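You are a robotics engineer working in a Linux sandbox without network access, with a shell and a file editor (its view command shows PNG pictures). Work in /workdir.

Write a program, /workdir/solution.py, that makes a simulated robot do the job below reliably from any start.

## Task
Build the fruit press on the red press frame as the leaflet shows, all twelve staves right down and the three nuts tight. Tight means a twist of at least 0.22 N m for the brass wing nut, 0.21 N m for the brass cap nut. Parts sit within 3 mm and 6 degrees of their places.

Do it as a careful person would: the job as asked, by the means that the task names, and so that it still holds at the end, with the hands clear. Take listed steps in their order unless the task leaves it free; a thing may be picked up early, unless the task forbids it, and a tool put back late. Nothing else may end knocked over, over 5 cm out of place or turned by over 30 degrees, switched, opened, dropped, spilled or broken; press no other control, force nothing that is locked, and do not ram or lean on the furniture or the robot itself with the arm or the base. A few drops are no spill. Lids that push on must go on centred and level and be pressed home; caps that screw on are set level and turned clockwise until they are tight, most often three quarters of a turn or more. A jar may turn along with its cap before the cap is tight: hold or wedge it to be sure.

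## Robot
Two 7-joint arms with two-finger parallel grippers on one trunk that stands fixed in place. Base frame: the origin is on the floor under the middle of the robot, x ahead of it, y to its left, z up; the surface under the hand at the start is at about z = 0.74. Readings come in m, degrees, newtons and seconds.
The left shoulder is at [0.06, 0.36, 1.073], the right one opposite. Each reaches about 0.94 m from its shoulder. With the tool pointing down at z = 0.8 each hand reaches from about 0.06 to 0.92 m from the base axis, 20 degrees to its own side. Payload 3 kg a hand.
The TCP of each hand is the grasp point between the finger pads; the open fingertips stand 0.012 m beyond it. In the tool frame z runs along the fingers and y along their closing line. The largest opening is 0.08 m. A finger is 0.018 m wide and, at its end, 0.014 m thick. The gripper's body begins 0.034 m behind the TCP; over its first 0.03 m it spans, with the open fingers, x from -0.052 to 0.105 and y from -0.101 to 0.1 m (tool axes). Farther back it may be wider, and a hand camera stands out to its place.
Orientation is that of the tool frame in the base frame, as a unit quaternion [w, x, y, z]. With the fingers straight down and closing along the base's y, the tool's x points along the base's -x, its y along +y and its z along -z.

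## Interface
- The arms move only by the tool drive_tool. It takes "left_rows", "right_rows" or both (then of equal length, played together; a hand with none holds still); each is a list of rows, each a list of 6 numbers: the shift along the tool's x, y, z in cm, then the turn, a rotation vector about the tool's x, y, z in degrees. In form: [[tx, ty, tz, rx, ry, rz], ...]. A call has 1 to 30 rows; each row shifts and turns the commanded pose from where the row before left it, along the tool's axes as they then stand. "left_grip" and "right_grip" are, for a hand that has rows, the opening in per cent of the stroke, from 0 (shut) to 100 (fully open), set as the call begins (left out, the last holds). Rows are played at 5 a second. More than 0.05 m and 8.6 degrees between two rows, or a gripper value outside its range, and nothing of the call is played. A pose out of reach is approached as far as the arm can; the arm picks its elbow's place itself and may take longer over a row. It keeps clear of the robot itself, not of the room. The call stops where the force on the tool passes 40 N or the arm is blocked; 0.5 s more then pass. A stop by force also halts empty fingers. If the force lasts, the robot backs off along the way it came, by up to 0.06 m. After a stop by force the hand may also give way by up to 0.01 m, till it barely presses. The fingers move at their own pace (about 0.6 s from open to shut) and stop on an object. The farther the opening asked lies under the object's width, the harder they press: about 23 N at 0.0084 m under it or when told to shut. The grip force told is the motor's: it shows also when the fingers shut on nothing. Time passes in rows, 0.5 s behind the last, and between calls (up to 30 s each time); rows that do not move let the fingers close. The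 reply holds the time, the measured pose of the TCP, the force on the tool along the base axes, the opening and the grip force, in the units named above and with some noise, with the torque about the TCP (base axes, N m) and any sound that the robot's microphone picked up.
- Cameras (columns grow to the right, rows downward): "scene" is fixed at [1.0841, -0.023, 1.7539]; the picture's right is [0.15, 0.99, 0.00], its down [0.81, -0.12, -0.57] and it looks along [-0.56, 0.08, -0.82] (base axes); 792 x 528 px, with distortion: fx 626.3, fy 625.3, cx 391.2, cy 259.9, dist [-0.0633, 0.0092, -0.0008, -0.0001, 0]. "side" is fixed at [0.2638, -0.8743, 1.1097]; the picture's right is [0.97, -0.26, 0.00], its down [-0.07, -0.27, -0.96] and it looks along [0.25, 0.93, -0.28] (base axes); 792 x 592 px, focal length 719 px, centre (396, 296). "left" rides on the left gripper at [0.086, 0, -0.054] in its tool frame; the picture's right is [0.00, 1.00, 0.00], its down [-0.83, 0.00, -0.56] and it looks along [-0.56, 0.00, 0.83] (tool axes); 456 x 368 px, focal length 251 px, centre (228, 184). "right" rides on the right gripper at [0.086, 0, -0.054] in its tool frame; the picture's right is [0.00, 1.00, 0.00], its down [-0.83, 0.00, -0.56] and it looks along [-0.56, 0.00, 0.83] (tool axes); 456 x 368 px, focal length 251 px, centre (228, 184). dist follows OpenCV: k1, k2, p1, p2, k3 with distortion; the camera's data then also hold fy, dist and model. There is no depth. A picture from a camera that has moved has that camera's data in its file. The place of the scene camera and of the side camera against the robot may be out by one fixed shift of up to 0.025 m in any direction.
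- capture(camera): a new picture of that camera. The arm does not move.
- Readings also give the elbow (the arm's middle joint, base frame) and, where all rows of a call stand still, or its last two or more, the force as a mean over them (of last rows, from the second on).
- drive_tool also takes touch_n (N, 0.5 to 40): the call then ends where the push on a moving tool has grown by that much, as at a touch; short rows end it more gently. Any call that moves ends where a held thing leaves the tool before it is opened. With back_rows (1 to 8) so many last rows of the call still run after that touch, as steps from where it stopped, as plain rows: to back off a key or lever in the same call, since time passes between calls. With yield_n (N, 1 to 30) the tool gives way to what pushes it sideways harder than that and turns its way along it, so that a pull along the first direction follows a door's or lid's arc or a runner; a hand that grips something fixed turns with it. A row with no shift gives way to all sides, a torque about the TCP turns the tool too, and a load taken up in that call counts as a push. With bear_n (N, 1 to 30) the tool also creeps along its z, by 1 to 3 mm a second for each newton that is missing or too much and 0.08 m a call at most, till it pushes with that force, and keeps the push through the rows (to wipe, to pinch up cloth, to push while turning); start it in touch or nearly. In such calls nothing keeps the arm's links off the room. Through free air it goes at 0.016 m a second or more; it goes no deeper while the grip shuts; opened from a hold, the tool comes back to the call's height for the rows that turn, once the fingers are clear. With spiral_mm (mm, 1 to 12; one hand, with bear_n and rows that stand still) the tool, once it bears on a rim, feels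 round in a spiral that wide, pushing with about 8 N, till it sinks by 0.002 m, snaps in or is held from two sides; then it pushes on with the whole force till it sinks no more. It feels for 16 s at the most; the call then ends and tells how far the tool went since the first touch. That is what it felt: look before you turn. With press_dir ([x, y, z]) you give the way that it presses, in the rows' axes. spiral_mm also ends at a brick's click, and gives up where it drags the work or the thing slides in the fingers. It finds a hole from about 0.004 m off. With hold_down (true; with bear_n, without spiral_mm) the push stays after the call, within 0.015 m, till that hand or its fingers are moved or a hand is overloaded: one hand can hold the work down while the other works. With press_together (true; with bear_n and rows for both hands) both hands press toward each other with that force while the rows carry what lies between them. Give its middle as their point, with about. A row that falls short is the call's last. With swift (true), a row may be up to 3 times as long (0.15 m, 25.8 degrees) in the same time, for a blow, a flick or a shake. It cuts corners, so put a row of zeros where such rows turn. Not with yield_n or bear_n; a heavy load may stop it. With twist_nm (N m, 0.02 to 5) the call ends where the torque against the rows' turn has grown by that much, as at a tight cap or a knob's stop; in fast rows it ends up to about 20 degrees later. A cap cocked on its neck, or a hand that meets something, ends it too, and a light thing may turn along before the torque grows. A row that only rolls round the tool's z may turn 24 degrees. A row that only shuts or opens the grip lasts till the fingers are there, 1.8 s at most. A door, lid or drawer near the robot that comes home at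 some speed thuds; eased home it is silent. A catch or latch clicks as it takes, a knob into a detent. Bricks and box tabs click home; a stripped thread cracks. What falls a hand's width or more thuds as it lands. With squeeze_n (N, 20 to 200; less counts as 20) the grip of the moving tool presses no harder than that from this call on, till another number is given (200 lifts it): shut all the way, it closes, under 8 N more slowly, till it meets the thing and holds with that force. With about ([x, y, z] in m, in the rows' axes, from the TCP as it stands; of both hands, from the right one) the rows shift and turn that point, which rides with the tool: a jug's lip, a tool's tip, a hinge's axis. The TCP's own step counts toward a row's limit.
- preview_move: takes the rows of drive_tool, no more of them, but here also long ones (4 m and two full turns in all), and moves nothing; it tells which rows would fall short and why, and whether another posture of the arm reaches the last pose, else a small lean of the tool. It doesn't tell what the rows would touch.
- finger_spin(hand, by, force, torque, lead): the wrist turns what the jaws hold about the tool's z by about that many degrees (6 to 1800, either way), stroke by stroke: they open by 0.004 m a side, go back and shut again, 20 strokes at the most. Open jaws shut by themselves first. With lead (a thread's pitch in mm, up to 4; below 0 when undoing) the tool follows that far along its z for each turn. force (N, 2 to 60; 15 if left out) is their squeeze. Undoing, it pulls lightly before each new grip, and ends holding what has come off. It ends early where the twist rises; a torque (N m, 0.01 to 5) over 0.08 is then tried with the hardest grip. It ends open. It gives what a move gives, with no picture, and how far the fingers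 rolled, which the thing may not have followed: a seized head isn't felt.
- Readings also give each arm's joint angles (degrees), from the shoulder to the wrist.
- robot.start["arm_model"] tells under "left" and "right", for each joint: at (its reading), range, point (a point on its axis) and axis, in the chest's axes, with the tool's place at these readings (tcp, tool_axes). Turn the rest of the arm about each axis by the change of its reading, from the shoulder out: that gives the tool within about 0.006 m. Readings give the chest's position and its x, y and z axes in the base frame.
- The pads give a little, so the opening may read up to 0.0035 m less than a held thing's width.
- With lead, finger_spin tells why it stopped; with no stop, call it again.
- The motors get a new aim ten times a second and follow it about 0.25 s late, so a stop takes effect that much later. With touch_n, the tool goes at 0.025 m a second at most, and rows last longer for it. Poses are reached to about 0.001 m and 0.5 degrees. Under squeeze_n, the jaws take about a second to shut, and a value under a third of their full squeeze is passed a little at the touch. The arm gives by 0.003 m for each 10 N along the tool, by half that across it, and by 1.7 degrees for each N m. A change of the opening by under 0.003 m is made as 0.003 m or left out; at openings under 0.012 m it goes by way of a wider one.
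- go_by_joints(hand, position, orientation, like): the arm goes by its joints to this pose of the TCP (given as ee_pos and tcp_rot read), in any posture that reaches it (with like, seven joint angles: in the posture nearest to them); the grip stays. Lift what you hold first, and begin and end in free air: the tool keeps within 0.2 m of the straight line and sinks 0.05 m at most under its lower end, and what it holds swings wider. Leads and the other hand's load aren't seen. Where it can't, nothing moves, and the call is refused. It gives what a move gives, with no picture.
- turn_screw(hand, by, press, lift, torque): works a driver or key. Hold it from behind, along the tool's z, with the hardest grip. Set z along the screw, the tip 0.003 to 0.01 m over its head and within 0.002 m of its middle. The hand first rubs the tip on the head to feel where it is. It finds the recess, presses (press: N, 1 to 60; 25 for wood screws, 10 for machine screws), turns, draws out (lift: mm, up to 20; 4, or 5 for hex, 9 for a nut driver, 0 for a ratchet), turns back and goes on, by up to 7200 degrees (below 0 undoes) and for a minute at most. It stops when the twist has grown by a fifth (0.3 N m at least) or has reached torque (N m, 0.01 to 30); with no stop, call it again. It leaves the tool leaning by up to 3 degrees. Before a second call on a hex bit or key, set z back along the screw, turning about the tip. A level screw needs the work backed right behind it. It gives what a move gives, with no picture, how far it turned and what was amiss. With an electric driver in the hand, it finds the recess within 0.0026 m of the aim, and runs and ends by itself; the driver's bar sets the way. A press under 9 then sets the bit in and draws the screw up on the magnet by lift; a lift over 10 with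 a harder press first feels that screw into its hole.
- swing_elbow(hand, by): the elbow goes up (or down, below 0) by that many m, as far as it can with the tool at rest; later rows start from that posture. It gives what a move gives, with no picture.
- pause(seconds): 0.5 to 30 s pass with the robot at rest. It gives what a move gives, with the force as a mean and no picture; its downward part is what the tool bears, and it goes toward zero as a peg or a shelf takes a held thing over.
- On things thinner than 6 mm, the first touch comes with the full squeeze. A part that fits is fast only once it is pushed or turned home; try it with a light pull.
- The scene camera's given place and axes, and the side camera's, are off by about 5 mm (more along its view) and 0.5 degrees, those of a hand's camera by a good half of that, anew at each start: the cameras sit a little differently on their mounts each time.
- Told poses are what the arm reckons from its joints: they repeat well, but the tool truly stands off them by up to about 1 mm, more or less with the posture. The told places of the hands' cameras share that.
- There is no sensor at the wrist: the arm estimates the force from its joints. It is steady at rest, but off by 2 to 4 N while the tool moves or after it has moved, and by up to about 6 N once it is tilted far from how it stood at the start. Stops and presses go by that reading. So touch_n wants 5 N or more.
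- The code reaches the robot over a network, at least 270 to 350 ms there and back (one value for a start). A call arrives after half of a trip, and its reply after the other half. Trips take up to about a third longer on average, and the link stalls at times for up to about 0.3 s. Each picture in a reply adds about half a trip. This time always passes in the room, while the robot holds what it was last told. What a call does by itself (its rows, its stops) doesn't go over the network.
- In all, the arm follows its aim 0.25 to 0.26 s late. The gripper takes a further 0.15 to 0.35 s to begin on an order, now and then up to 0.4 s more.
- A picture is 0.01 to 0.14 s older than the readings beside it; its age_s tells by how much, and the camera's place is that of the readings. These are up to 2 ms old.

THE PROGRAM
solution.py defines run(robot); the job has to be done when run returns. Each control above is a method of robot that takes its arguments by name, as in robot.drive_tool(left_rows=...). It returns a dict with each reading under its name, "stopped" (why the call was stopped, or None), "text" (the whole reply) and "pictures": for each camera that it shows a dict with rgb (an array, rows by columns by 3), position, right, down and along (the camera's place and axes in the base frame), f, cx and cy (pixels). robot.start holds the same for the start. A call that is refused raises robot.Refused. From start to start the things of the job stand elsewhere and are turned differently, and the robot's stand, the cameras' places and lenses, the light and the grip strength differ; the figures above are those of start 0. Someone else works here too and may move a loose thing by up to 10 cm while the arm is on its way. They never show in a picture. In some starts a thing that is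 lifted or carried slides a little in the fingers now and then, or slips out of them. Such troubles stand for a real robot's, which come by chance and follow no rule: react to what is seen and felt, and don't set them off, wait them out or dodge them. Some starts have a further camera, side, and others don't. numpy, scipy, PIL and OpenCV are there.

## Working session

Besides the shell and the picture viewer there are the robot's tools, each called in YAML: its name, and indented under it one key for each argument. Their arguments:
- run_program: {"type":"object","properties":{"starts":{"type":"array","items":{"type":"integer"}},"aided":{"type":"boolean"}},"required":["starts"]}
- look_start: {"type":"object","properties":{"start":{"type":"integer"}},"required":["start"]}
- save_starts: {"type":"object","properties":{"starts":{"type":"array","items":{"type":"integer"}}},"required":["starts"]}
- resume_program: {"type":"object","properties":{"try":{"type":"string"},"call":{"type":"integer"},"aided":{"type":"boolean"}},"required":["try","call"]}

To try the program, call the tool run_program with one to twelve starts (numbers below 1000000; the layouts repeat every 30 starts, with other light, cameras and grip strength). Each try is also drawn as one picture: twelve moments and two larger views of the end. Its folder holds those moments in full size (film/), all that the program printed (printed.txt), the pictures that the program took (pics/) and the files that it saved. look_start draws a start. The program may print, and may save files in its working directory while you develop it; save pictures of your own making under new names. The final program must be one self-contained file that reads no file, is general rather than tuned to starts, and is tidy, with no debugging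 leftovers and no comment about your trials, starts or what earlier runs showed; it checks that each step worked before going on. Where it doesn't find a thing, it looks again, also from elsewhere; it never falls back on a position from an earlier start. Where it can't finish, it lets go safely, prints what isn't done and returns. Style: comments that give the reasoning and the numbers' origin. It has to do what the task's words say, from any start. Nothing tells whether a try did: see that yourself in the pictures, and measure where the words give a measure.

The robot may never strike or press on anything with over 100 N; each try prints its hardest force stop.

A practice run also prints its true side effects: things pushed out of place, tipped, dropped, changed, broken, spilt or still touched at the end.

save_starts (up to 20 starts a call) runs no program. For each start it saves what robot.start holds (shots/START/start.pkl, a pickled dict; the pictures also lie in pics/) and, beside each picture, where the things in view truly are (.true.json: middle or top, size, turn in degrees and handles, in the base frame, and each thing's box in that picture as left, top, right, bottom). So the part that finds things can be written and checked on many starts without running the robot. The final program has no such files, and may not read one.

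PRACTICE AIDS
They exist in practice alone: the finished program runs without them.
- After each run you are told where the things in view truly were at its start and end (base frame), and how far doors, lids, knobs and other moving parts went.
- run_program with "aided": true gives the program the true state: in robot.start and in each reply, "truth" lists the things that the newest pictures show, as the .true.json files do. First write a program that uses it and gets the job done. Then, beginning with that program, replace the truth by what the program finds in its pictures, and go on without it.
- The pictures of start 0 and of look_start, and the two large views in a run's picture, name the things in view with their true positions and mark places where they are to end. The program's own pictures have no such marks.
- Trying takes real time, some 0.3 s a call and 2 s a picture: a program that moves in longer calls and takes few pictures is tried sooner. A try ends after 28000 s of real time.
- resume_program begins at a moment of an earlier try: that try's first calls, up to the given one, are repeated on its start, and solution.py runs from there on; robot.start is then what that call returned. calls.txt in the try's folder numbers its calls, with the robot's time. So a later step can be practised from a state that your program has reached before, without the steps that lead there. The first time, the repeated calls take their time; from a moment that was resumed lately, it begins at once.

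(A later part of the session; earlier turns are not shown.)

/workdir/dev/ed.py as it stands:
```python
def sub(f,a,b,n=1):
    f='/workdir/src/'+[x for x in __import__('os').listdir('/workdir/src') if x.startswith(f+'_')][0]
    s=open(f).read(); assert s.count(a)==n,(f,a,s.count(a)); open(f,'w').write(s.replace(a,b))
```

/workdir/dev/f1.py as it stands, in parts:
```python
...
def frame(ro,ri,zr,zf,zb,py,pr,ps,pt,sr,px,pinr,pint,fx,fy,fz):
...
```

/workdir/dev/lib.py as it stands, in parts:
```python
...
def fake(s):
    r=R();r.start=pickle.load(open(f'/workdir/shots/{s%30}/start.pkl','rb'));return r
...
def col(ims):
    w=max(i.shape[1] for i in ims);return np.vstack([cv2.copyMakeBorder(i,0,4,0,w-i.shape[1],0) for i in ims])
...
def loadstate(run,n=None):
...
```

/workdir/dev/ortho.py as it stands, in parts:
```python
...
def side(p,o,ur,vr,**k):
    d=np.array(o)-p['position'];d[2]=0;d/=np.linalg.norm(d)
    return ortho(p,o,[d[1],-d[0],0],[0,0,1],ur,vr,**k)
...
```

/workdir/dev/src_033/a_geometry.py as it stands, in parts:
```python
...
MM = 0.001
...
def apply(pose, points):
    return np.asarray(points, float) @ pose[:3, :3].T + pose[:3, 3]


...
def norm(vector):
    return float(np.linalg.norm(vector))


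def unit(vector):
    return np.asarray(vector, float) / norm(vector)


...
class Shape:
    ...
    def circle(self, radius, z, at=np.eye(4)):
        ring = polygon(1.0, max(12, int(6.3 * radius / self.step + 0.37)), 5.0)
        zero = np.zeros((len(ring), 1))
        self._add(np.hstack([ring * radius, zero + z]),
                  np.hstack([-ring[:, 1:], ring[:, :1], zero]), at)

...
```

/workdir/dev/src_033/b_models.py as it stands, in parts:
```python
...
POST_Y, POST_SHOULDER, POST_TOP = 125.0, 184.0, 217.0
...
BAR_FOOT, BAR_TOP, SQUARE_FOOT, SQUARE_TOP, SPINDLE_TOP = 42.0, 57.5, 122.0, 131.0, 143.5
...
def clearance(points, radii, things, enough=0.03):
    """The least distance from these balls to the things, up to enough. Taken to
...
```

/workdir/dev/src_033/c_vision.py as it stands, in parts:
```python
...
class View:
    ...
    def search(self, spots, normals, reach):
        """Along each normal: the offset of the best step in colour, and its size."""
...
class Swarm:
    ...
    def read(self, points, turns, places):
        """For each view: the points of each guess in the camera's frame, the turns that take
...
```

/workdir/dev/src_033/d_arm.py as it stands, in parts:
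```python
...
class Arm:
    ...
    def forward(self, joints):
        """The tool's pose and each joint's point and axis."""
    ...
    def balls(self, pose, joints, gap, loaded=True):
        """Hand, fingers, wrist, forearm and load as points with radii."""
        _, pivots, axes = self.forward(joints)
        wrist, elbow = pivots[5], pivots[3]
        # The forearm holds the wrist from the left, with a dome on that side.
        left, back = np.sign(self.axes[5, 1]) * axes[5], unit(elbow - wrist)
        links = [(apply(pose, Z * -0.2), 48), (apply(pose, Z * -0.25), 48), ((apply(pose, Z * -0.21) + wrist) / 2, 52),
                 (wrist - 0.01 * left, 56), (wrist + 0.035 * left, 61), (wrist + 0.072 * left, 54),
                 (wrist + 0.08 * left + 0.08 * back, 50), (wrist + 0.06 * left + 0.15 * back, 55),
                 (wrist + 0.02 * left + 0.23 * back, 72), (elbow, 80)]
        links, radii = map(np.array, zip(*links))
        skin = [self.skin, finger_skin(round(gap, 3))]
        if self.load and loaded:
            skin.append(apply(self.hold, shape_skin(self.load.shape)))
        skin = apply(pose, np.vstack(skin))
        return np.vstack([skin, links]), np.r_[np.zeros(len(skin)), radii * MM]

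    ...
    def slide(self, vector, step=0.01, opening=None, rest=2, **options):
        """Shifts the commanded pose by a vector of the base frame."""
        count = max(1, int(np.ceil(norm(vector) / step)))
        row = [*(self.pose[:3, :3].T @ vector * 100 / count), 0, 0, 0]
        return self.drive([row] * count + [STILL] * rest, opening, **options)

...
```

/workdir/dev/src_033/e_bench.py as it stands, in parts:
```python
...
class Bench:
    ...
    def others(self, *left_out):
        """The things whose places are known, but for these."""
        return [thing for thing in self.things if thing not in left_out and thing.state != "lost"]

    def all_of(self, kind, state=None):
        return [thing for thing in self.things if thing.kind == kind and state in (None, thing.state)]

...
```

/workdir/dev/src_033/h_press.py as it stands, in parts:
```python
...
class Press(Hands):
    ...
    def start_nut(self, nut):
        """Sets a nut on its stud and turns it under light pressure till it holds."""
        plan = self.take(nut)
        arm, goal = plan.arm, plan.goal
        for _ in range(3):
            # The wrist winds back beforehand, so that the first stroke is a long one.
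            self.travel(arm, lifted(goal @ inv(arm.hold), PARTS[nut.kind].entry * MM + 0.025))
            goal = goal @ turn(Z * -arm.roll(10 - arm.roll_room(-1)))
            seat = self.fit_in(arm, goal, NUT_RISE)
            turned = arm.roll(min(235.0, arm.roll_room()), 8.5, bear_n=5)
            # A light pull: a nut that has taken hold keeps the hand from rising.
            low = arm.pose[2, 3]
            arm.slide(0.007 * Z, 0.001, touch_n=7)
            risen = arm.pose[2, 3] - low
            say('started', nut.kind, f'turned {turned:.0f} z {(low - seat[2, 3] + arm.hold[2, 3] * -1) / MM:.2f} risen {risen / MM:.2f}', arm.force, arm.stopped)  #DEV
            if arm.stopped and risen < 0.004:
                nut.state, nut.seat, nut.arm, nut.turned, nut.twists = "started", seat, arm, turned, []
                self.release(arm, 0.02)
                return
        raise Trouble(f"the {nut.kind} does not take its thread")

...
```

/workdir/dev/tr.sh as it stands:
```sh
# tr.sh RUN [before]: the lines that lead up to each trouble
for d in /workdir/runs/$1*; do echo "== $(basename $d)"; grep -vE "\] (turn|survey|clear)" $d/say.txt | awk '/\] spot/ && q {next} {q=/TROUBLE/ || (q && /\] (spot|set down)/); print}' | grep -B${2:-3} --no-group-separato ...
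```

```bash
cd /workdir; sed -n '331,337p;555,558p' runs/033_start65/log.txt | cut -c1-420; awk -F'[][ ]' '$2>=334 && $2<=556' runs/033_start65/say.txt | grep -E "guess|close" | cut -c1-120 | head -30; grep -n "hardest" runs/033_start65/log.txt | awk '{print $1}' | head -1; grep -E "force on the tool|passed|40 N" runs/033_start65/log.txt | grep stopped | cut -c1-330 | grep -v "changed by" | head -5
```

```text
331 798.1 drive_tool {'touch_n': 10, 'left_rows': 11} [0.5488, -0.1764, 0.9702] gap 0.0161 F [-0.5, -1.2, -0.3] T [0.21, -0.19, -0.08] q [47.6, 37.7, -0.1, 78.3, 0.9, 64.6, 92.0] stopped in row 8 (left hand): the force on the tool changed by as much as was asked; the commanded pose now lies on the row's line, as far along as the tool got | []
332 805.0 drive_tool {'bear_n': 5, 'left_rows': 30} [0.5506, -0.175, 0.9686] gap 0.0151 F [-0.5, 1.9, 4.8] T [0.15, -0.23, -0.15] q [20.6, 44.5, 38.2, 76.9, -26.9, 68.7, -129.2] None | []
333 807.7 drive_tool {'touch_n': 7, 'left_rows': 9} [0.5506, -0.175, 0.9687] gap 0.0151 F [2.7, -1.3, -6.3] T [0.11, -0.29, -0.16] q [20.7, 44.6, 38.1, 76.7, -26.8, 69.0, -129.2] None | []
334 809.2 drive_tool {'left_rows': 30} [0.5483, -0.1767, 1.0121] gap 0.0 F [-2.0, -0.1, -0.8] T [0.17, -0.38, -0.02] q [20.8, 42.3, 39.2, 74.0, -25.4, 73.3, -129.9] stopped in row 3 (left hand): the held thing left the tool; the commanded pose is now the measured one | []
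335 811.4 drive_tool {'left_grip': 15.0, 'left_rows': 5} [0.5485, -0.1766, 1.0123] gap 0.012 F [-1.4, -0.1, -1.1] T [0.15, -0.3, -0.04] q [20.9, 42.3, 39.1, 73.9, -25.4, 73.4, -129.9] None | []
336 813.4 drive_tool {'left_rows': 6} [0.548, -0.1767, 1.0624] gap 0.012 F [-2.7, -0.3, -1.9] T [0.2, -0.38, -0.09] q [21.8, 40.8, 39.7, 68.7, -24.2, 79.6, -130.9] None | []
337 819.6 drive_tool {'left_grip': 100.0, 'left_rows': 26} [0.5366, 0.3483, 1.1246] gap 0.0796 F [-1.6, 0.5, -3.6] T [0.18, -0.13, -0.14] q [-11.2, 1.9, 12.7, 105.6, 0.1, 97.3, 1.5] None | []
555 1387.0 drive_tool {'right_grip': 0.0, 'right_rows': 5} [0.5498, -0.1748, 0.9695] gap 0.0162 F [0.6, -0.2, 1.4] T [-0.12, 0.17, 0.03] q [20.5, 3.4, 0.2, 130.7, 0.2, 45.6, 25.9] None | []
556 1388.5 drive_tool {'right_rows': 3} [0.5491, -0.1741, 0.9996] gap 0.0 F [0.0, -1.0, -0.9] T [0.3, 0.14, 0.0] q [20.4, 0.7, 0.3, 129.0, 0.6, 50.0, 25.7] stopped in row 3 (right hand): the held thing left the tool; the commanded pose is now the measured one | []
557 1390.8 drive_tool {'right_grip': 15.0, 'right_rows': 5} [0.5492, -0.1741, 0.9997] gap 0.012 F [0.1, -0.9, -0.8] T [0.3, 0.15, -0.01] q [20.4, 0.7, 0.3, 129.0, 0.6, 50.1, 25.7] None | []
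558 1392.8 drive_tool {'right_rows': 6} [0.5493, -0.1741, 1.0497] gap 0.012 F [-0.2, 0.8, -1.2] T [0.09, 0.0, -0.09] q [20.2, -2.9, 0.5, 125.4, 0.5, 57.3, 25.7] None | []
[357 853s] guess wing nut [-146. 217.9 16.3] tilt 100 0.46/0.29
[367 883s] close 4 [-143.9 219.6 17.6] tilt 77 0.57/0.07
[367 883s] guess wing nut [ -90.1 -211.6 15.1] tilt 106 0.66/0.23
[377 916s] close 4 [ -89.8 -208.6 13.5] tilt 103 0.64/0.20
[377 916s] guess wing nut [ -52.2 -210.7 15.1] tilt 100 0.53/0.26
[382 932s] close 3 [ -52.3 -210.4 13.9] tilt 100 0.68/0.18
[388 946s] guess wing nut [151.3 28.1 113. ] tilt 53 0.57/0.49
[400 978s] close 5 [215.3 45.4 263.5] tilt 122 0.39/0.00
[400 978s] guess wing nut [200.2 143.2 26.7] tilt 121 0.70/0.21
[414 1018s] close 5 [259.6 117.7 186.8] tilt 69 0.57/0.04
[414 1018s] guess wing nut [ 41.7 -215.9 21.8] tilt 65 0.57/0.33
[425 1050s] close 5 [ 46.4 -220.6 14.5] tilt 79 0.61/0.25
[434 1070s] guess wing nut [ 89.1 212.9 17.6] tilt 87 0.46/0.35
[445 1099s] close 5 [ 88.7 228.6 7.8] tilt 79 0.58/0.00
[445 1099s] guess wing nut [ 40.9 215.5 20. ] tilt 80 0.58/0.30
[456 1129s] close 5 [ 83.8 208.3 17.4] tilt 86 0.57/0.16
[456 1129s] guess wing nut [ -2.5 213.5 15.5] tilt 83 0.56/0.31
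[466 1156s] close 5 [ 52.9 199.5 14.9] tilt 100 0.76/0.00
[470 1167s] guess wing nut [-55.7 199.1 12.9] tilt 103 0.84/0.00
[478 1182s] guess wing nut [ 0.4 216.9 15.7] tilt 90 0.50/0.36
[489 1207s] close 5 [-42.7 200.4 11.8] tilt 89 0.82/0.00
[489 1207s] guess wing nut [-94.3 211.9 12.7] tilt 93 0.44/0.20
[495 1222s] guess wing nut [ 97.8 201.4 10.5] tilt 87 0.66/0.00
[505 1243s] guess wing nut [175.7 19.8 128.1] tilt 40 0.42/0.52
[515 1274s] close 5 [152.2 60.1 194.8] tilt 131 0.28/0.02
[515 1274s] guess wing nut [129.6 75.4 16.2] tilt 97 0.64/0.27
[525 1306s] close 5 [ 45.5 62.7 227.2] tilt 93 0.57/0.00
[525 1306s] guess wing nut [ 38. -210.3 17.1] tilt 78 0.62/0.35
[538 1340s] close 5 [ 88.1 -210.5 15.2] tilt 153 0.54/0.23
[542 1351s] guess wing nut [ 0. -124.1 225.5] tilt 1 0.76/0.85
3281:3281
3281 8441.6 drive_tool {'right_grip': 100.0, 'right_rows': 14} [0.5083, -0.269, 0.9272] gap 0.08 F [-1.3, 0.5, -0.1] T [-0.07, 0.0, 0.12] q [29.2, -5.2, -18.2, 154.2, 2.6, 16.9, 21.4] stopped in row 6 (right hand): the force on the tool passed its limit at 74 N (the readings are from after the stop); the commanded pose is now th
3581 9228.0 drive_tool {'right_grip': 100.0, 'right_rows': 14} [0.5082, -0.2681, 0.9269] gap 0.08 F [0.5, 0.2, 0.3] T [-0.05, 0.42, 0.21] q [30.0, -5.1, -18.8, 154.3, 3.3, 16.6, 20.8] stopped in row 6 (right hand): the force on the tool passed its limit at 92 N (the readings are from after the stop); the commanded pose is now th
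3688 9505.8 drive_tool {'right_grip': 100.0, 'right_rows': 14} [0.5084, -0.2681, 0.9276] gap 0.0798 F [0.5, 0.0, 0.3] T [-0.01, 0.31, 0.13] q [29.8, -5.2, -18.6, 154.4, 3.1, 16.2, 20.9] stopped in row 6 (right hand): the force on the tool passed its limit at 75 N (the readings are from after the stop); the commanded pose is now 
```

```bash
cd /workdir; sed -n '3277,3282p' runs/033_start65/log.txt | cut -c1-200; grep -h "\] started" runs/0{26,29,32,33}*/say.txt | awk '{r=0; for(i=1;i<=NF;i++) if($i=="risen") r=$(i+1); print r, ($NF=="None"?"nostop":"stop")}' | sort -n | awk '{printf "%s%s ", $1, ($2=="nostop"?"*":"")} END {print ""}'; ls runs/033_start65/view32[67]*.pkl runs/033_start65/state3*.pkl; sed -n 1,60p dev/lib.py
```

```text
3277 8432.0 capture {'camera': 'right'} None gap None F None T None q None None | []
3278 8437.6 drive_tool {'right_grip': 100.0, 'right_rows': 21} [0.4846, -0.2665, 0.9108] gap 0.08 F [1.5, -1.3, 1.1] T [0.21, 0.37, 0.21] q [12.9, -5.0, -5.2, 160.1, -31.3, 5.8, 38.0] None | []
3279 8439.0 drive_tool {'right_grip': 100.0, 'right_rows': 3} [0.4847, -0.2662, 0.8877] gap 0.08 F [0.7, 0.3, 0.6] T [-0.04, 0.25, 0.01] q [8.8, 0.0, -3.7, 158.2, -45.4, 2.6, 50.4] None | []
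3280 8439.0 capture {'camera': 'right'} None gap None F None T None q None None | []
3281 8441.6 drive_tool {'right_grip': 100.0, 'right_rows': 14} [0.5083, -0.269, 0.9272] gap 0.08 F [-1.3, 0.5, -0.1] T [-0.07, 0.0, 0.12] q [29.2, -5.2, -18.2, 154.2, 2.6, 16.9, 21.4] stopped in row 6
3282 8444.1 drive_tool {'right_grip': 100.0, 'right_rows': 8} [0.5786, -0.266, 1.0725] gap 0.08 F [1.8, -0.3, 0.0] T [0.25, 0.35, -0.06] q [26.0, 12.8, -19.0, 99.9, 6.9, 93.1, 5.2] None | ['stops so f
0.00 0.00 0.00 0.00 0.00 0.00 0.00 0.00 0.00 0.00 0.00 0.00 0.00 0.00 0.00 0.00 0.00 0.00 0.00 0.00 0.00 0.00 0.00 0.00 0.00 0.00 0.00 0.00 0.00 0.00 0.00 0.00 0.00 0.00 0.00 0.00 0.00 0.00 0.00 0.00 0.00 0.00 0.00 0.00 0.00 0.00 0.00 0.00 0.00 0.00 0.00 0.00 0.00 0.00 0.00 0.00 0.00 0.00 0.00 0.00 0.00 0.00 0.00 0.00 0.00 0.00 0.00 0.00 0.00 0.00 0.00 0.00 0.00 0.00 0.00 0.00 0.00 0.00 0.00 0.00 0.00 0.00 0.00 0.00 0.00 0.00 0.00 0.00 0.00 0.00 0.00 0.00 0.00 0.00 0.00 0.00 0.00 0.00 0.00 0.00 0.00 0.00 0.00 0.00 0.00 0.00 0.00 0.00 0.00 0.10* 0.10 0.10 0.10 0.10 0.10 0.10 0.10 0.10 0.10 0.10 0.10 
runs/033_start65/state3004.pkl
runs/033_start65/state3215.pkl
runs/033_start65/state3221.pkl
runs/033_start65/state3281.pkl
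runs/033_start65/state3303.pkl
runs/033_start65/state3503.pkl
runs/033_start65/state3509.pkl
runs/033_start65/state3581.pkl
runs/033_start65/state3603.pkl
runs/033_start65/state3688.pkl
runs/033_start65/view3261.pkl
runs/033_start65/view3263.pkl
runs/033_start65/view3268.pkl
runs/033_start65/view3271.pkl
runs/033_start65/view3273.pkl
runs/033_start65/view3275.pkl
runs/033_start65/view3277.pkl
import pickle,sys,glob,time,os,json
for _f in sorted(glob.glob('/workdir/src/[a-z]_*.py')): exec(compile(open(_f).read(),_f,'exec'))
np.set_printoptions(precision=3,suppress=True,linewidth=200)
class R: pass
def fake(s):
    r=R();r.start=pickle.load(open(f'/workdir/shots/{s%30}/start.pkl','rb'));return r
def survey(d):
    c,out,truth=pickle.load(open(d+'/views.pkl','rb'));r=fake(int(d.split('start')[-1]));arms={h:Arm(r,h) for h in('left','right')};vs=[]
    for h,pose,gap,pic in out:
        a=arms[h];a.pose=pose;a.gap=gap;vs.append(View(pic,a))
    return c,arms,vs,truth
def row(ims):
    h=max(i.shape[0] for i in ims);return np.hstack([cv2.copyMakeBorder(i,0,h-i.shape[0],0,4,0) for i in ims])
def col(ims):
    w=max(i.shape[1] for i in ims);return np.vstack([cv2.copyMakeBorder(i,0,4,0,w-i.shape[1],0) for i in ims])
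def grid(ims,n): return col([row(ims[k:k+n]) for k in range(0,len(ims),n)])
def draw(v,things,at=None,size=None,scale=2,fingers=False,text='',block=None,gamma=1,dot=8):
    size=size or v.image.shape[1::-1]
    o=np.zeros(2) if at is None else np.round(v.pixels(apply(inv(v.camera),at))-np.array(size)/2)
    im=cv2.warpAffine(v.image[...,::-1].copy(),np.array([[scale,0,-o[0]*scale],[0,scale,-o[1]*scale]],float),(int(size[0]*scale),int(size[1]*scale)),flags=cv2.INTER_CUBIC)
    im=(255*(np.clip(im,0,255)/255.)**gamma).astype('u1');B=v.blockers(things if block is None else block)
    for sh,T in v.blockers(things)[0 if fingers else 1:]:
        P,_=v.edges(sh,T,B if sh is not v.fingers else [])
        for q in (v.pixels(apply(T,P))-o)*scale: cv2.circle(im,tuple(int(a) for a in np.round(q*8)),dot,(0,255,0),-1,cv2.LINE_AA,3)
    cv2.putText(im,text,(2,14),0,.45,(0,255,255),1);return im
def loadview(run,n):
    d=pickle.load(open(f'/workdir/runs/{run}/view{n:04d}.pkl','rb'));a=Arm(fake(int(run.split('start')[-1])),d['side']);a.pose,a.gap,a.mount,a.hold=d['tool'],d['gap'],d['mount'],d['hold']
    things=[Thing(*t) for t in d['things']];a.load=None if d['load'] is None else things[d['load']]
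    return View(d['pic'],a),things
def views(run): return [int(f[-8:-4]) for f in sorted(glob.glob(f'/workdir/runs/{run}/view0*.pkl'))]
def mmdeg(T): return np.r_[place_of(T)/MM,rotvec_of(T)]
def say(*a): print(*a)
def loadstate(run,n=None):
    f=sorted(glob.glob(f'/workdir/runs/{run}*/state*.pkl'))[-1] if n is None else glob.glob(f'/workdir/runs/{run}*/state{n:04d}.pkl')[0]
    d=pickle.load(open(f,'rb'));r=R();r.start=d['start'];shop=Press(r);shop.things=[]
    for t in d['things']:
        o=Thing(t['kind'],t['pose']); t.pop('rating',0); o.__dict__.update(t); shop.things.append(o)
    shop.frame=shop.things[d['frame']]; shop.table=d['table']; shop.active=shop.arms[d['active']=='right']
    for a,(m,h,l,r) in zip(shop.arms,d['arms']):
        a.mount,a.hold,a.load=m,h,None if l is None else shop.things[l]; a.read(r)
    return shop
def blame(s,arm,pose,gap,thing,lifts=(0,.02,.05)):
    q=arm.natural(pose)
    if q is None: return 'reach'
    P,r=arm.balls(pose,q,gap,False);c=[(round(min(clearance(P+l*Z,r,[t]) for l in lifts)*1000,1),t.kind) for t in s.others(thing)]
    return sorted(c)[:2],round(arm.slack(q)),round(((P[:,2]-r).min()-s.table)*1000,1)
def layout(n):
    s=Press(fake(n));s.things=[Thing(*t) for t in pickle.load(open('/workdir/dev/layouts.pkl','rb'))[n] if t[1][0,3]>.05];s.frame=s.things[2];return s
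def advance(s,stage):
    cage,head=s.all_of('cage')[0],s.all_of('head')[0]
    if stage>=1: cage.pose=s.frame.pose@at_mm(z=45)@turn(Z*90)
    if stage>=2:
        for k,t in enumerate(s.all_of('stave')): t.pose=cage.pose@turn(Z*(15+30*k))@at_mm(x=66)
    if stage>=3: head.pose=s.frame.pose@at_mm(z=142)@turn(Z*90)
def table_of(T): return Thing('surround',[t for t in T if t.kind=='frame'][0].pose,'fixed')
def surveyed(run):
    n=int(sorted(glob.glob(f'/workdir/runs/{run}/state*.pkl'))[0][-8:-4]);s=loadstate(run,n);V=[loadview(run,k)[0] for k in views(run) if k<=n]
    for v in V: v.arm.mount=s.arms[v.arm.side=='right'].mount
    return s,V
```

```bash
cd /workdir; for s in 62 69; do echo == $s; grep -E "\] (pick collar|drag|missed|TROUBLE|elbow|grasp)" runs/033_start$s/say.txt | grep -A3 -E "(pick|drag) collar" | grep -vE "^--|TROUBLE the fingers" | cut -c1-150 | sed 's/rough False //;s/slant False //' | head -42; done
```

```text
== 62
[239 562s] pick collar right 0.75/0.90 rough True lean 10 yaw 30 -> -0 tilt 0 -> 10  
[245 590s] grasp [0.2 0.8 0.4] gap 0.0212 of 0.0240 [0.4 1.8 2.3] 41.0
[260 622s] grasp [-0.7 0.1 0.2] gap 0.0098 of 0.0100 [ 1.9 -0.2 1.5] 41.1
[269 642s] pick collar left 0.99/1.07 rough True lean 10 yaw -90 -> -45 tilt 0 -> 10  
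[275 660s] missed [ 2.1 -0.5 15.6] [-0.2 0.6 2.9] ed; the commanded pose is now the
[299 704s] pick collar left 1.33/1.41 rough True lean 20 yaw 70 -> -45 tilt 0 -> 20  
[308 731s] missed [-2.4 2.1 8.9] [-1.1 1.3 3.3] ed; the commanded pose is now the
[331 773s] pick collar left 1.29/1.37 rough True lean 10 yaw -110 -> -45 tilt 0 -> 10  
[340 799s] missed [ 4.9 -2.6 31. ] [-2.4 0.1 2.9] ed (forearm on something outside)
[363 842s] pick collar left 1.58/1.66 rough True lean 10 yaw -90 -> -45 tilt 0 -> 10  
[371 870s] missed [ 2. -0.2 15.1] [-1.3 0.2 1.2] ed; the commanded pose is now the
[396 916s] pick collar left 1.67/1.75 rough True lean 20 yaw 90 -> -45 tilt 0 -> 20 swivel 25 
[404 945s] missed [-4.1 2.6 9.5] [-0.2 1.1 2. ] ed (forearm on something outside)
[429 992s] pick collar left 1.87/1.95 rough True lean 10 yaw -110 -> -45 tilt 0 -> 10  
[438 1027s] missed [ 6.6 -1.5 42.9] [-0.9 1. -0.4] ed (forearm on something outside)
[461 1069s] pick collar left 2.06/2.13 rough True lean 20 yaw 70 -> -45 tilt 0 -> 20  
[470 1107s] missed [-2.5 2.6 10.1] [-3.7 -0.5 3.4] ed; the commanded pose is now the
[493 1149s] pick collar left 2.09/2.17 rough True lean 0 yaw -130 -> -45 tilt 0 -> 0 swivel 50 
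[498 1182s] elbow 50 [-15.7 21.8 43.2 122.5 -22.2 43.1 -87.9] 0.069
[499 1184s] elbow 50 [-32. 31.8 61.1 121.1 -37.9 48.9 -77.9] 0.005
[504 1193s] grasp [-0.3 -0. 0.4] gap 0.0229 of 0.0240 [-0.7 -1.1 2.7] 41.3
[515 1214s] pick collar left 0.01/1.01 lean 0 yaw -50 -> -90 tilt 0 -> 0  
[520 1224s] grasp [-0.2 -0.3 0.6] gap 0.0227 of 0.0240 [-1.6 1.3 2.8] 41.7
[528 1240s] pick collar right 0.16/1.15 lean 0 yaw 15 -> 90 tilt 0 -> 0  
[534 1257s] grasp [-0.6 -0.5 -0.4] gap 0.0227 of 0.0240 [0.5 1.4 2. ] 40.9
[551 1301s] grasp [-0.4 0.2 -0.1] gap 0.0406 of 0.0412 [ 0.7 1.1 -0.7] 41.0
[568 1341s] grasp [-0.4 0.1 -0.7] gap 0.016 of 0.0170 [-1.1 0.2 3.1] 41.2
== 69
[350 838s] pick collar right 0.22/1.06 lean 0 yaw 15 -> 90 tilt 0 -> 0  
[357 853s] grasp [ 0.6 0.2 -0.3] gap 0.0223 of 0.0240 [-0.9 1.9 1.6] 22.9
[365 869s] pick collar left 0.55/1.41 lean 0 yaw -30 -> -90 tilt 0 -> 0  
[374 892s] missed [ 5.3 -0.7 20.3] [-2.1 2. 0.2] ed (forearm on something outside)
[396 933s] pick collar left 0.54/1.40 lean 0 yaw -135 -> -90 tilt 0 -> 0  
[404 956s] missed [-4.4 -6.2 15.5] [-1.2 0.1 -0.8] ed (forearm on something outside)
[427 1000s] pick collar left 0.55/1.41 lean 0 yaw 0 -> -90 tilt 0 -> 0  
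[435 1023s] missed [ 4. 0.5 15. ] [-0.7 0.1 -0.8] ed (forearm on something outside)
[457 1064s] pick collar left 0.63/1.49 lean 0 yaw -60 -> -90 tilt 0 -> 0  
[465 1086s] missed [ 2.9 -3.8 15.2] [-1.7 1.2 -1.6] ed (forearm on something outside)
[487 1127s] pick collar left 1.07/1.93 lean 0 yaw 135 -> -90 tilt 0 -> 0  
[496 1167s] missed [-4.2 3.3 15.3] [-1. -0.2 -1.1] ed (forearm on something outside)
[520 1214s] pick collar left 1.12/1.98 lean 0 yaw -30 -> -90 tilt 0 -> 0  
[528 1251s] missed [ 2.3 -1.5 18.2] [-1.4 1.9 -0.9] ed; the commanded pose is now the
[550 1292s] pick collar left 1.13/1.99 lean 0 yaw -135 -> -90 tilt 0 -> 0  
[558 1326s] missed [-3. -5.6 19.3] [ 0. 1. -0.6] ed (forearm on something outside)
[581 1370s] pick collar left 1.16/2.02 lean 0 yaw 0 -> -90 tilt 0 -> 0  
[589 1406s] missed [ 7. 1.9 14.9] [-1.5 0.7 -0.8] ed (forearm on something outside)
[611 1447s] pick collar left 1.21/2.06 lean 0 yaw -60 -> -90 tilt 0 -> 0  
[619 1482s] missed [ 5.6 -5.2 18.4] [-0.8 1. -0.5] ed; the commanded pose is now the
[641 1522s] pick collar left 1.00/1.14 rough True lean 0 yaw 40 -> -45 tilt 0 -> 0  
[649 1558s] missed [ 2.2 2.8 14. ] [-0.8 0. -0.4] ed (forearm on something outside)
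[671 1599s] pick collar left 1.03/1.17 rough True lean 20 yaw 170 -> -45 tilt 0 -> 20  
[676 1631s] TROUBLE the left hand was stopped on its way: stopped in row 5 (left hand): the arm was blocked; the commanded pose is now the measured on
[697 1673s] pick collar left 1.23/1.36 rough True lean 20 yaw -70 -> -45 tilt 0 -> 20  
[705 1717s] missed [14. -6.2 28.6] [-1. 0.7 -1.1] ed (forearm on something outside)
[727 1759s] pick collar left 1.28/1.47 rough True lean 48 yaw 100 -> -0 tilt 0 -> 22  
[737 1810s] grasp [0.1 0.1 0.4] gap 0.023 of 0.0240 [0.5 0.3 0.4] 22.9
[747 1831s] pick collar left 0.01/0.87 lean 0 yaw -39 -> -90 tilt 0 -> 0  
[752 1842s] grasp [-0.2 0. 0.3] gap 0.023 of 0.0240 [-0.7 0.8 -0.7] 23.0
[770 1888s] grasp [-0.6 -0.4 0.3] gap 0.0099 of 0.0163 [ 0.8 -1.9 1.4] 23.2
[787 1929s] grasp [-0.4 -0.3 -0.3] gap 0.0398 of 0.0412 [-0.9 -1.8 2.7] 22.9
```

```bash
cd /workdir; cat > dev/t30.py <<'E'
exec(open('/workdir/dev/lib.py').read())
import re
def calls(run):
    out={}
    for l in open(f'/workdir/runs/{run}/log.txt'):
        m=re.match(r"(\d+) ([\d.]+) (\w+) (\{.*?\}) (\[.*?\]) gap (\S+) F (\[.*?\]) T (\[.*?\]) q (\[.*?\]) (.*)",l)
        if m: out[int(m[1])]=dict(name=m[3],opt=m[4],pos=eval(m[5]),gap=float(m[6]),F=eval(m[7]),q=np.array(eval(m[9])),rest=m[10],side='left' if 'left' in m[4] else 'right')
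    return out
def state_before(run,n):
    ks=[int(f[-8:-4]) for f in sorted(glob.glob(f'/workdir/runs/{run}/state*.pkl'))]
    return loadstate(run,max(k for k in ks if k<=n))
if __name__=='__main__':
  for run in sys.argv[1:]:
    C=calls(run)
    for n,c in C.items():
        if 'blocked' in c['rest'] or 'passed its limit' in c['rest']:
            s=state_before(run,n+1); a=s.arms[c['side']=='right']; a.load=None
            pose,piv,ax=a.forward(c['q']); pose[:3,3]=c['pos']
            P,r=a.balls(pose,c['q'],c['gap'],False); res=[]
            for t in s.others():
                if t.kind=='pedestal': continue
                cl=[clearance(P[k:k+1],r[k:k+1],[t],.2) for k in range(-10,-1)]+[clearance(P[-1:],r[-1:],[t],.2)]
                res.append((round(min(cl)*1000),t.kind,int(np.argmin(cl))))
                res.append((round(clearance(P[:-10],0,[t],.2)*1000),t.kind,'hand'))
            print(run[-7:],n,c['q'].round(),re.search(r'blocked[^;]*|limit at \d+',c['rest'])[0][7:20],sorted(res,key=lambda x:x[0])[:3])
E
OMP_NUM_THREADS=1 python3 dev/t30.py 033_start62 033_start69 033_start65
```

```text
start62 275 [  8.  34.  16. 125.   2.  19. -72.]  [(9, 'collar', 'hand'), (12, 'rack', 'hand'), (14, 'head', 0)]
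start62 308 [ 22.  35.   2. 118.  40.  31.  59.]  [(2, 'collar', 'hand'), (6, 'head', 3), (9, 'rack', 'hand')]
start62 340 [  21.   32.    4.  122.   17.   26. -102.]  (forearm on  [(3, 'head', 3), (12, 'rack', 'hand'), (14, 'frame', 3)]
start62 371 [  8.  34.  16. 125.   2.  19. -71.]  [(9, 'collar', 'hand'), (12, 'rack', 'hand'), (14, 'head', 0)]
start62 404 [ -6.  39.  28. 125.   8.  14.  98.]  (forearm on  [(3, 'collar', 'hand'), (13, 'cage', 'hand'), (16, 'rack', 'hand')]
start62 438 [  21.   30.    4.  123.   18.   27. -102.]  (forearm on  [(9, 'head', 3), (16, 'frame', 3), (19, 'rack', 'hand')]
start62 470 [ 22.  35.   2. 118.  40.  31.  58.]  [(3, 'collar', 'hand'), (5, 'head', 3), (9, 'rack', 'hand')]
start69 374 [30. 62.  1. 66. -1. 51.  1.]  (forearm on  [(11, 'frame', 'hand'), (13, 'collar', 'hand'), (18, 'head', 3)]
start69 404 [  28.   63.    2.   65.   -3.   51. -103.]  (forearm on  [(8, 'collar', 'hand'), (10, 'leaflet', 'hand'), (21, 'head', 3)]
start69 435 [30. 62. -0. 66.  1. 52. 30.]  (forearm on  [(8, 'collar', 'hand'), (19, 'head', 3), (22, 'frame', 'hand')]
start69 465 [ 28.  62.   2.  65.  -2.  52. -29.]  (forearm on  [(8, 'collar', 'hand'), (9, 'frame', 'hand'), (14, 'leaflet', 'hand')]
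start69 496 [  28.   63.    2.   65.   -3.   52. -194.]  (forearm on  [(8, 'collar', 'hand'), (9, 'leaflet', 'hand'), (10, 'frame', 'hand')]
start69 528 [29. 62.  1. 66. -1. 52.  1.]  [(11, 'frame', 'hand'), (11, 'collar', 'hand'), (18, 'head', 3)]
start69 558 [  28.   62.    2.   66.   -3.   51. -104.]  (forearm on  [(12, 'collar', 'hand'), (13, 'leaflet', 'hand'), (19, 'head', 3)]
start69 589 [30. 63. -0. 65.  0. 51. 30.]  (forearm on  [(8, 'collar', 'hand'), (20, 'head', 3), (23, 'frame', 'hand')]
start69 619 [ 28.  62.   2.  66.  -3.  51. -29.]  [(11, 'frame', 'hand'), (11, 'collar', 'hand'), (14, 'leaflet', 'hand')]
start69 649 [30. 63. -1. 65.  1. 52. 69.]  (forearm on  [(7, 'frame', 'hand'), (7, 'collar', 'hand'), (14, 'leaflet', 'hand')]
start69 676 [  26.   46.    5.   88.  -23.   27. -142.]  [(22, 'head', 3), (26, 'head', 'hand'), (27, 'frame', 3)]
start69 705 [ 23.  54.   7.  83.  17.  28. -58.]  (forearm on  [(8, 'head', 3), (18, 'rack', 'hand'), (20, 'leaflet', 'hand')]
start65 3281 [ 29.  -5. -18. 154.   3.  17.  21.] t 74 [(17, 'head', 'hand'), (19, 'frame', 'hand'), (24, 'collar', 'hand')]
start65 3581 [ 30.  -5. -19. 154.   3.  17.  21.] t 92 [(16, 'head', 'hand'), (19, 'frame', 'hand'), (25, 'collar', 'hand')]
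start65 3688 [ 30.  -5. -19. 154.   3.  16.  21.] t 75 [(16, 'head', 'hand'), (20, 'frame', 'hand'), (25, 'collar', 'hand')]
```

```bash
cd /workdir; cat > dev/t31.py <<'E'
__name__='x'; exec(open('/workdir/dev/t30.py').read())
for run in sys.argv[1:]:
    C=calls(run)
    for n,c in C.items():
        if 'blocked' in c['rest'] and 'drive' in c['name']:
            s=state_before(run,n+1); a=s.arms[c['side']=='right']; a.load=None
            if not s.all_of('head','built in'): continue
            pose,piv,ax=a.forward(c['q']); off=np.array(c['pos'])-pose[:3,3]
            w=piv[5]+off; left=np.sign(a.axes[5,1])*ax[5]; b=ax[4]*np.sign(ax[4]@(piv[3]-piv[5])); e3=np.cross(left,b)
            B=np.array([left,b,e3]); h=s.all_of('head')[0].pose
            tip=apply(h,Z*SPINDLE_TOP*MM); posts=[apply(s.frame.pose,np.array([0,y*POST_Y,POST_TOP])*MM) for y in (1,-1)]
            post=min(posts,key=lambda p:norm(p-w))
            print(run[-2:],n,a.side[0],'q5,q6',c['q'][4:6].round(),'F' if 'forearm' in c['rest'] else '-','tip',(B@(tip-w)/MM).round(),'post',(B@(post-w)/MM).round(),'down',(B@-Z).round(2),'tool',(B@pose[:3,2]).round(2),'off',round(norm(off)/MM))
E
OMP_NUM_THREADS=1 python3 dev/t31.py $(cd runs; grep -l "arm was blocked" 0{26,29,31,32,33}*/log.txt | cut -d/ -f1)
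```

```text
62 275 l q5,q6 [ 2. 19.] F tip [-221.  -13.   86.] post [-93. -43.  31.] down [ 0.17 -0.91 -0.37] tool [-0.   -0.95 -0.32] off 1
62 308 l q5,q6 [40. 31.] F tip [-208.   10.  -60.] post [-71. -27. -44.] down [ 0.29 -0.9  -0.33] tool [-0.   -0.86 -0.51] off 1
62 340 l q5,q6 [17. 26.] F tip [-209.  -15.   30.] post [-76. -50.  -7.] down [ 0.17 -0.89 -0.41] tool [-0.   -0.9  -0.44] off 1
62 371 l q5,q6 [ 2. 19.] F tip [-221.  -12.   88.] post [-93. -42.  32.] down [ 0.16 -0.92 -0.37] tool [-0.   -0.95 -0.32] off 0
62 404 l q5,q6 [ 8. 14.] F tip [-246.  -29.   44.] post [-107.  -44.   19.] down [ 0.34 -0.9  -0.28] tool [-0.   -0.97 -0.24] off 0
62 438 l q5,q6 [18. 27.] F tip [-209.  -28.   24.] post [-75. -61. -12.] down [ 0.17 -0.89 -0.43] tool [-0.   -0.89 -0.45] off 1
62 470 l q5,q6 [40. 31.] F tip [-208.   10.  -60.] post [-72. -28. -44.] down [ 0.29 -0.9  -0.33] tool [-0.   -0.86 -0.51] off 0
69 374 l q5,q6 [-1. 51.] F tip [-198.   22.   42.] post [-91.  30. -51.] down [-0.   -0.61 -0.79] tool [-0.   -0.63 -0.78] off 1
69 404 l q5,q6 [-3. 51.] F tip [-202.   25.   46.] post [-95.  34. -48.] down [-0.   -0.61 -0.79] tool [-0.   -0.63 -0.78] off 1
69 435 l q5,q6 [ 1. 52.] F tip [-199.   27.   41.] post [-90.  34. -50.] down [ 0.01 -0.62 -0.79] tool [-0.   -0.62 -0.78] off 0
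69 465 l q5,q6 [-2. 52.] F tip [-203.   23.   43.] post [-95.  32. -49.] down [ 0.01 -0.61 -0.79] tool [-0.   -0.62 -0.78] off 1
69 496 l q5,q6 [-3. 52.] F tip [-201.   24.   46.] post [-94.  34. -48.] down [-0.   -0.61 -0.79] tool [-0.   -0.62 -0.78] off 1
69 528 l q5,q6 [-1. 52.] F tip [-198.   23.   43.] post [-91.  30. -50.] down [-0.01 -0.61 -0.79] tool [-0.   -0.62 -0.79] off 1
69 558 l q5,q6 [-3. 51.] F tip [-200.   22.   45.] post [-94.  31. -49.] down [-0.   -0.61 -0.79] tool [-0.   -0.63 -0.77] off 0
69 589 l q5,q6 [ 0. 51.] F tip [-199.   28.   42.] post [-90.  35. -49.] down [ 0.   -0.61 -0.79] tool [-0.   -0.63 -0.78] off 1
69 619 l q5,q6 [-3. 51.] F tip [-201.   22.   44.] post [-94.  31. -50.] down [-0.   -0.61 -0.79] tool [-0.   -0.63 -0.78] off 1
69 649 l q5,q6 [ 1. 52.] F tip [-199.   30.   44.] post [-91.  36. -48.] down [-0.   -0.61 -0.79] tool [-0.   -0.62 -0.78] off 0
69 676 l q5,q6 [-23.  27.] F tip [-173.  -47.  115.] post [-103.  -47.   -9.] down [-0.22 -0.7  -0.67] tool [-0.   -0.89 -0.45] off 1
69 705 l q5,q6 [17. 28.] F tip [-231.    1.   -9.] post [-95.  -3. -51.] down [ 0.29 -0.74 -0.61] tool [-0.   -0.89 -0.46] off 1
```

```bash
cd /workdir; cat > dev/t32.py <<'E'
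exec(open('/workdir/dev/lib.py').read())
r=fake(0); ims=[]
for cam in ('scene',):
    p=r.start['pictures'][cam]; im=cv2.resize(p['rgb'][...,::-1].copy(),None,fx=1.5,fy=1.5)
    Rm=np.array([p['right'],p['down'],p['along']])
    for side in ('left','right'):
        a=Arm(r,side); P,rad=a.balls(a.pose,a.joints,a.gap)
        for q,ra in zip(P[-10:],rad[-10:]):
            c=Rm@(q-np.array(p['position'])); uv=c[:2]/c[2]; uv=uv*(1-0.0633*(uv@uv))*p['f']+(p['cx'],p['cy'])
            cv2.circle(im,tuple(int(x) for x in uv*1.5),int(ra/c[2]*p['f']*1.5),(0,255,0),1)
    ims.append(im[:420])
cv2.imwrite('/workdir/v/a.png',col(ims))
E
OMP_NUM_THREADS=1 python3 dev/t32.py
```

```text
(no output)
```

View /workdir/v/a.png

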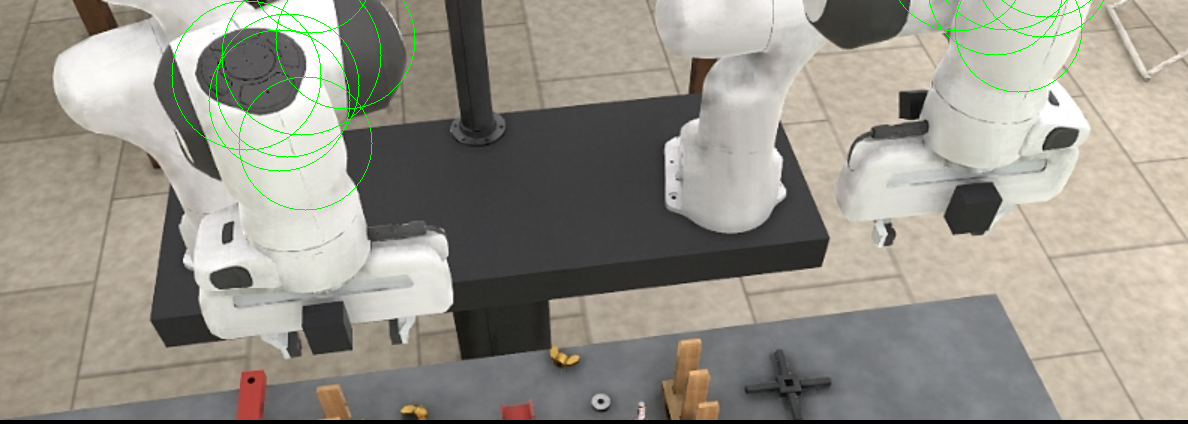

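```bash
cd /workdir; python3 - <<'E'
exec(open('/workdir/dev/ed.py').read())
sub('d','''        # The forearm holds the wrist from the left, with a dome on that side.
        left, back = np.sign(self.axes[5, 1]) * axes[5], unit(elbow - wrist)
''','''        # The arms mirror each other: each forearm holds its wrist from the inner side, with a dome there.
        inner, back = -self.sign * np.sign(self.axes[5, 1]) * axes[5], unit(elbow - wrist)
''')
sub('d','''                 (wrist - 0.01 * left, 56), (wrist + 0.035 * left, 61), (wrist + 0.072 * left, 54),
                 (wrist + 0.08 * left + 0.08 * back, 50), (wrist + 0.06 * left + 0.15 * back, 55),
                 (wrist + 0.02 * left + 0.23 * back, 72), (elbow, 80)]
''','''                 (wrist - 0.01 * inner, 56), (wrist + 0.035 * inner, 61), (wrist + 0.072 * inner, 54),
                 (wrist + 0.08 * inner + 0.08 * back, 50), (wrist + 0.06 * inner + 0.15 * back, 55),
                 (wrist + 0.02 * inner + 0.23 * back, 72), (elbow, 80)]
''')
sub('h','''            # A light pull: a nut that has taken hold keeps the hand from rising.
            low = arm.pose[2, 3]
            arm.slide(0.007 * Z, 0.001, touch_n=7)
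''','''            nut.seat, nut.arm, nut.turned, nut.twists = seat, arm, turned, []
            # A light pull: a nut that has taken hold keeps the hand from rising. The
            # first 5 mm or so only take back the arm's give under the pressure.
            low = arm.pose[2, 3]
            arm.slide(0.013 * Z, 0.001, touch_n=7)
''')
sub('h','''            if arm.stopped and risen < 0.004:
                nut.state, nut.seat, nut.arm, nut.turned, nut.twists = "started", seat, arm, turned, []
''','''            if risen < 0.004:
                nut.state = "started"
''')
E
OMP_NUM_THREADS=1 python3 dev/t30.py 033_start62 033_start69 | sed 's/\[[ 0-9.-]*\]//' | cut -c1-90; OMP_NUM_THREADS=1 python3 dev/t32.py;  grep -vE "\] (turn|survey|clear|spot)" runs/033_start71/say.txt | grep -A12 -B4 "collar slipped" | cut -c1-170 | sed 's/rough False //;s/slant False //'
```

```text
start62 275   [(-12, 'head', 5), (-7, 'frame', 5), (9, 'collar', 'hand')]
start62 308   [(-15, 'frame', 5), (-15, 'head', 4), (2, 'collar', 'hand')]
start62 340   (forearm on  [(-14, 'frame', 4), (-3, 'head', 4), (12, 'rack', 'hand')]
start62 371   [(-13, 'head', 5), (-6, 'frame', 5), (9, 'collar', 'hand')]
start62 404   (forearm on  [(-14, 'head', 5), (-3, 'frame', 5), (3, 'collar', 'hand')]
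start62 438   (forearm on  [(-9, 'frame', 4), (9, 'head', 4), (19, 'rack', 'hand')]
start62 470   [(-15, 'head', 4), (-14, 'frame', 5), (3, 'collar', 'hand')]
start69 374   (forearm on  [(-12, 'head', 5), (0, 'frame', 5), (11, 'frame', 'hand')]
start69 404   (forearm on  [(-9, 'head', 5), (-1, 'frame', 5), (8, 'collar', 'hand')]
start69 435   (forearm on  [(-10, 'head', 5), (-1, 'frame', 5), (8, 'collar', 'hand')]
start69 465   (forearm on  [(-10, 'head', 5), (0, 'frame', 5), (8, 'collar', 'hand')]
start69 496   (forearm on  [(-9, 'head', 5), (-1, 'frame', 5), (8, 'collar', 'hand')]
start69 528   [(-11, 'head', 5), (1, 'frame', 5), (11, 'frame', 'hand')]
start69 558   (forearm on  [(-11, 'head', 5), (1, 'frame', 5), (12, 'collar', 'hand')]
start69 589   (forearm on  [(-9, 'head', 5), (-1, 'frame', 5), (8, 'collar', 'hand')]
start69 619   [(-10, 'head', 5), (1, 'frame', 5), (11, 'frame', 'hand')]
start69 649   (forearm on  [(-8, 'head', 5), (0, 'frame', 5), (7, 'frame', 'hand')]
start69 676   [(-7, 'frame', 5), (10, 'head', 5), (26, 'head', 'hand')]
start69 705   (forearm on  [(-20, 'head', 4), (-9, 'frame', 5), (18, 'rack', 'hand')]
[339 796s] lowered [ 0.2 0.6 0.1 0.2 -0.1 -0. ] [ 0.3 -0.2 -4.3] tool changed by as much as was as
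[342 800s] inspect head [ 0. 0.4 -0.2 -0. -0. -0.1] e0.86 c0.83
[342 800s] pick collar right 0.04/0.90 lean 0 yaw 45 -> 90 tilt 0 -> 0  
[348 814s] grasp [ 0.5 -0.2 -0.1] gap 0.0232 of 0.0240 [ 1.1 0. -2.3] 21.8
[350 818s] TROUBLE the collar slipped out of the right hand
[376 866s] guess collar [ 307.6 -276.7 11.3] tilt 138 0.46/0.57
[382 883s] close 3 [ 310.4 -277.4 11.7] tilt 129 0.34/0.65
[382 883s] guess collar [ 289.6 -256.3 34.4] tilt 136 0.31/0.79
[387 900s] close 3 [ 319.8 -275.4 4. ] tilt 0 0.28/0.60
[387 900s] guess collar [343.4 131.6 9.1] tilt 91 0.51/0.60
[393 920s] close 2 [344.1 121.6 8.6] tilt 125 0.42/0.66
[403 942s] guess collar [ 198.6 -287.1 70.8] tilt 103 0.70/0.48
[414 965s] close 5 [ 248.3 -276.7 41.5] tilt 43 0.35/0.46
[414 965s] guess collar [ 179.6 -272.7 89.5] tilt 86 0.84/0.00
[423 990s] guess collar [-260.4 464.1 4. ] tilt 0 0.31/0.51
[434 1013s] close 5 [-259.5 418.4 4. ] tilt 0 0.28/0.34
[434 1013s] guess collar [-260.1 431.1 4. ] tilt 0 0.26/0.49
```

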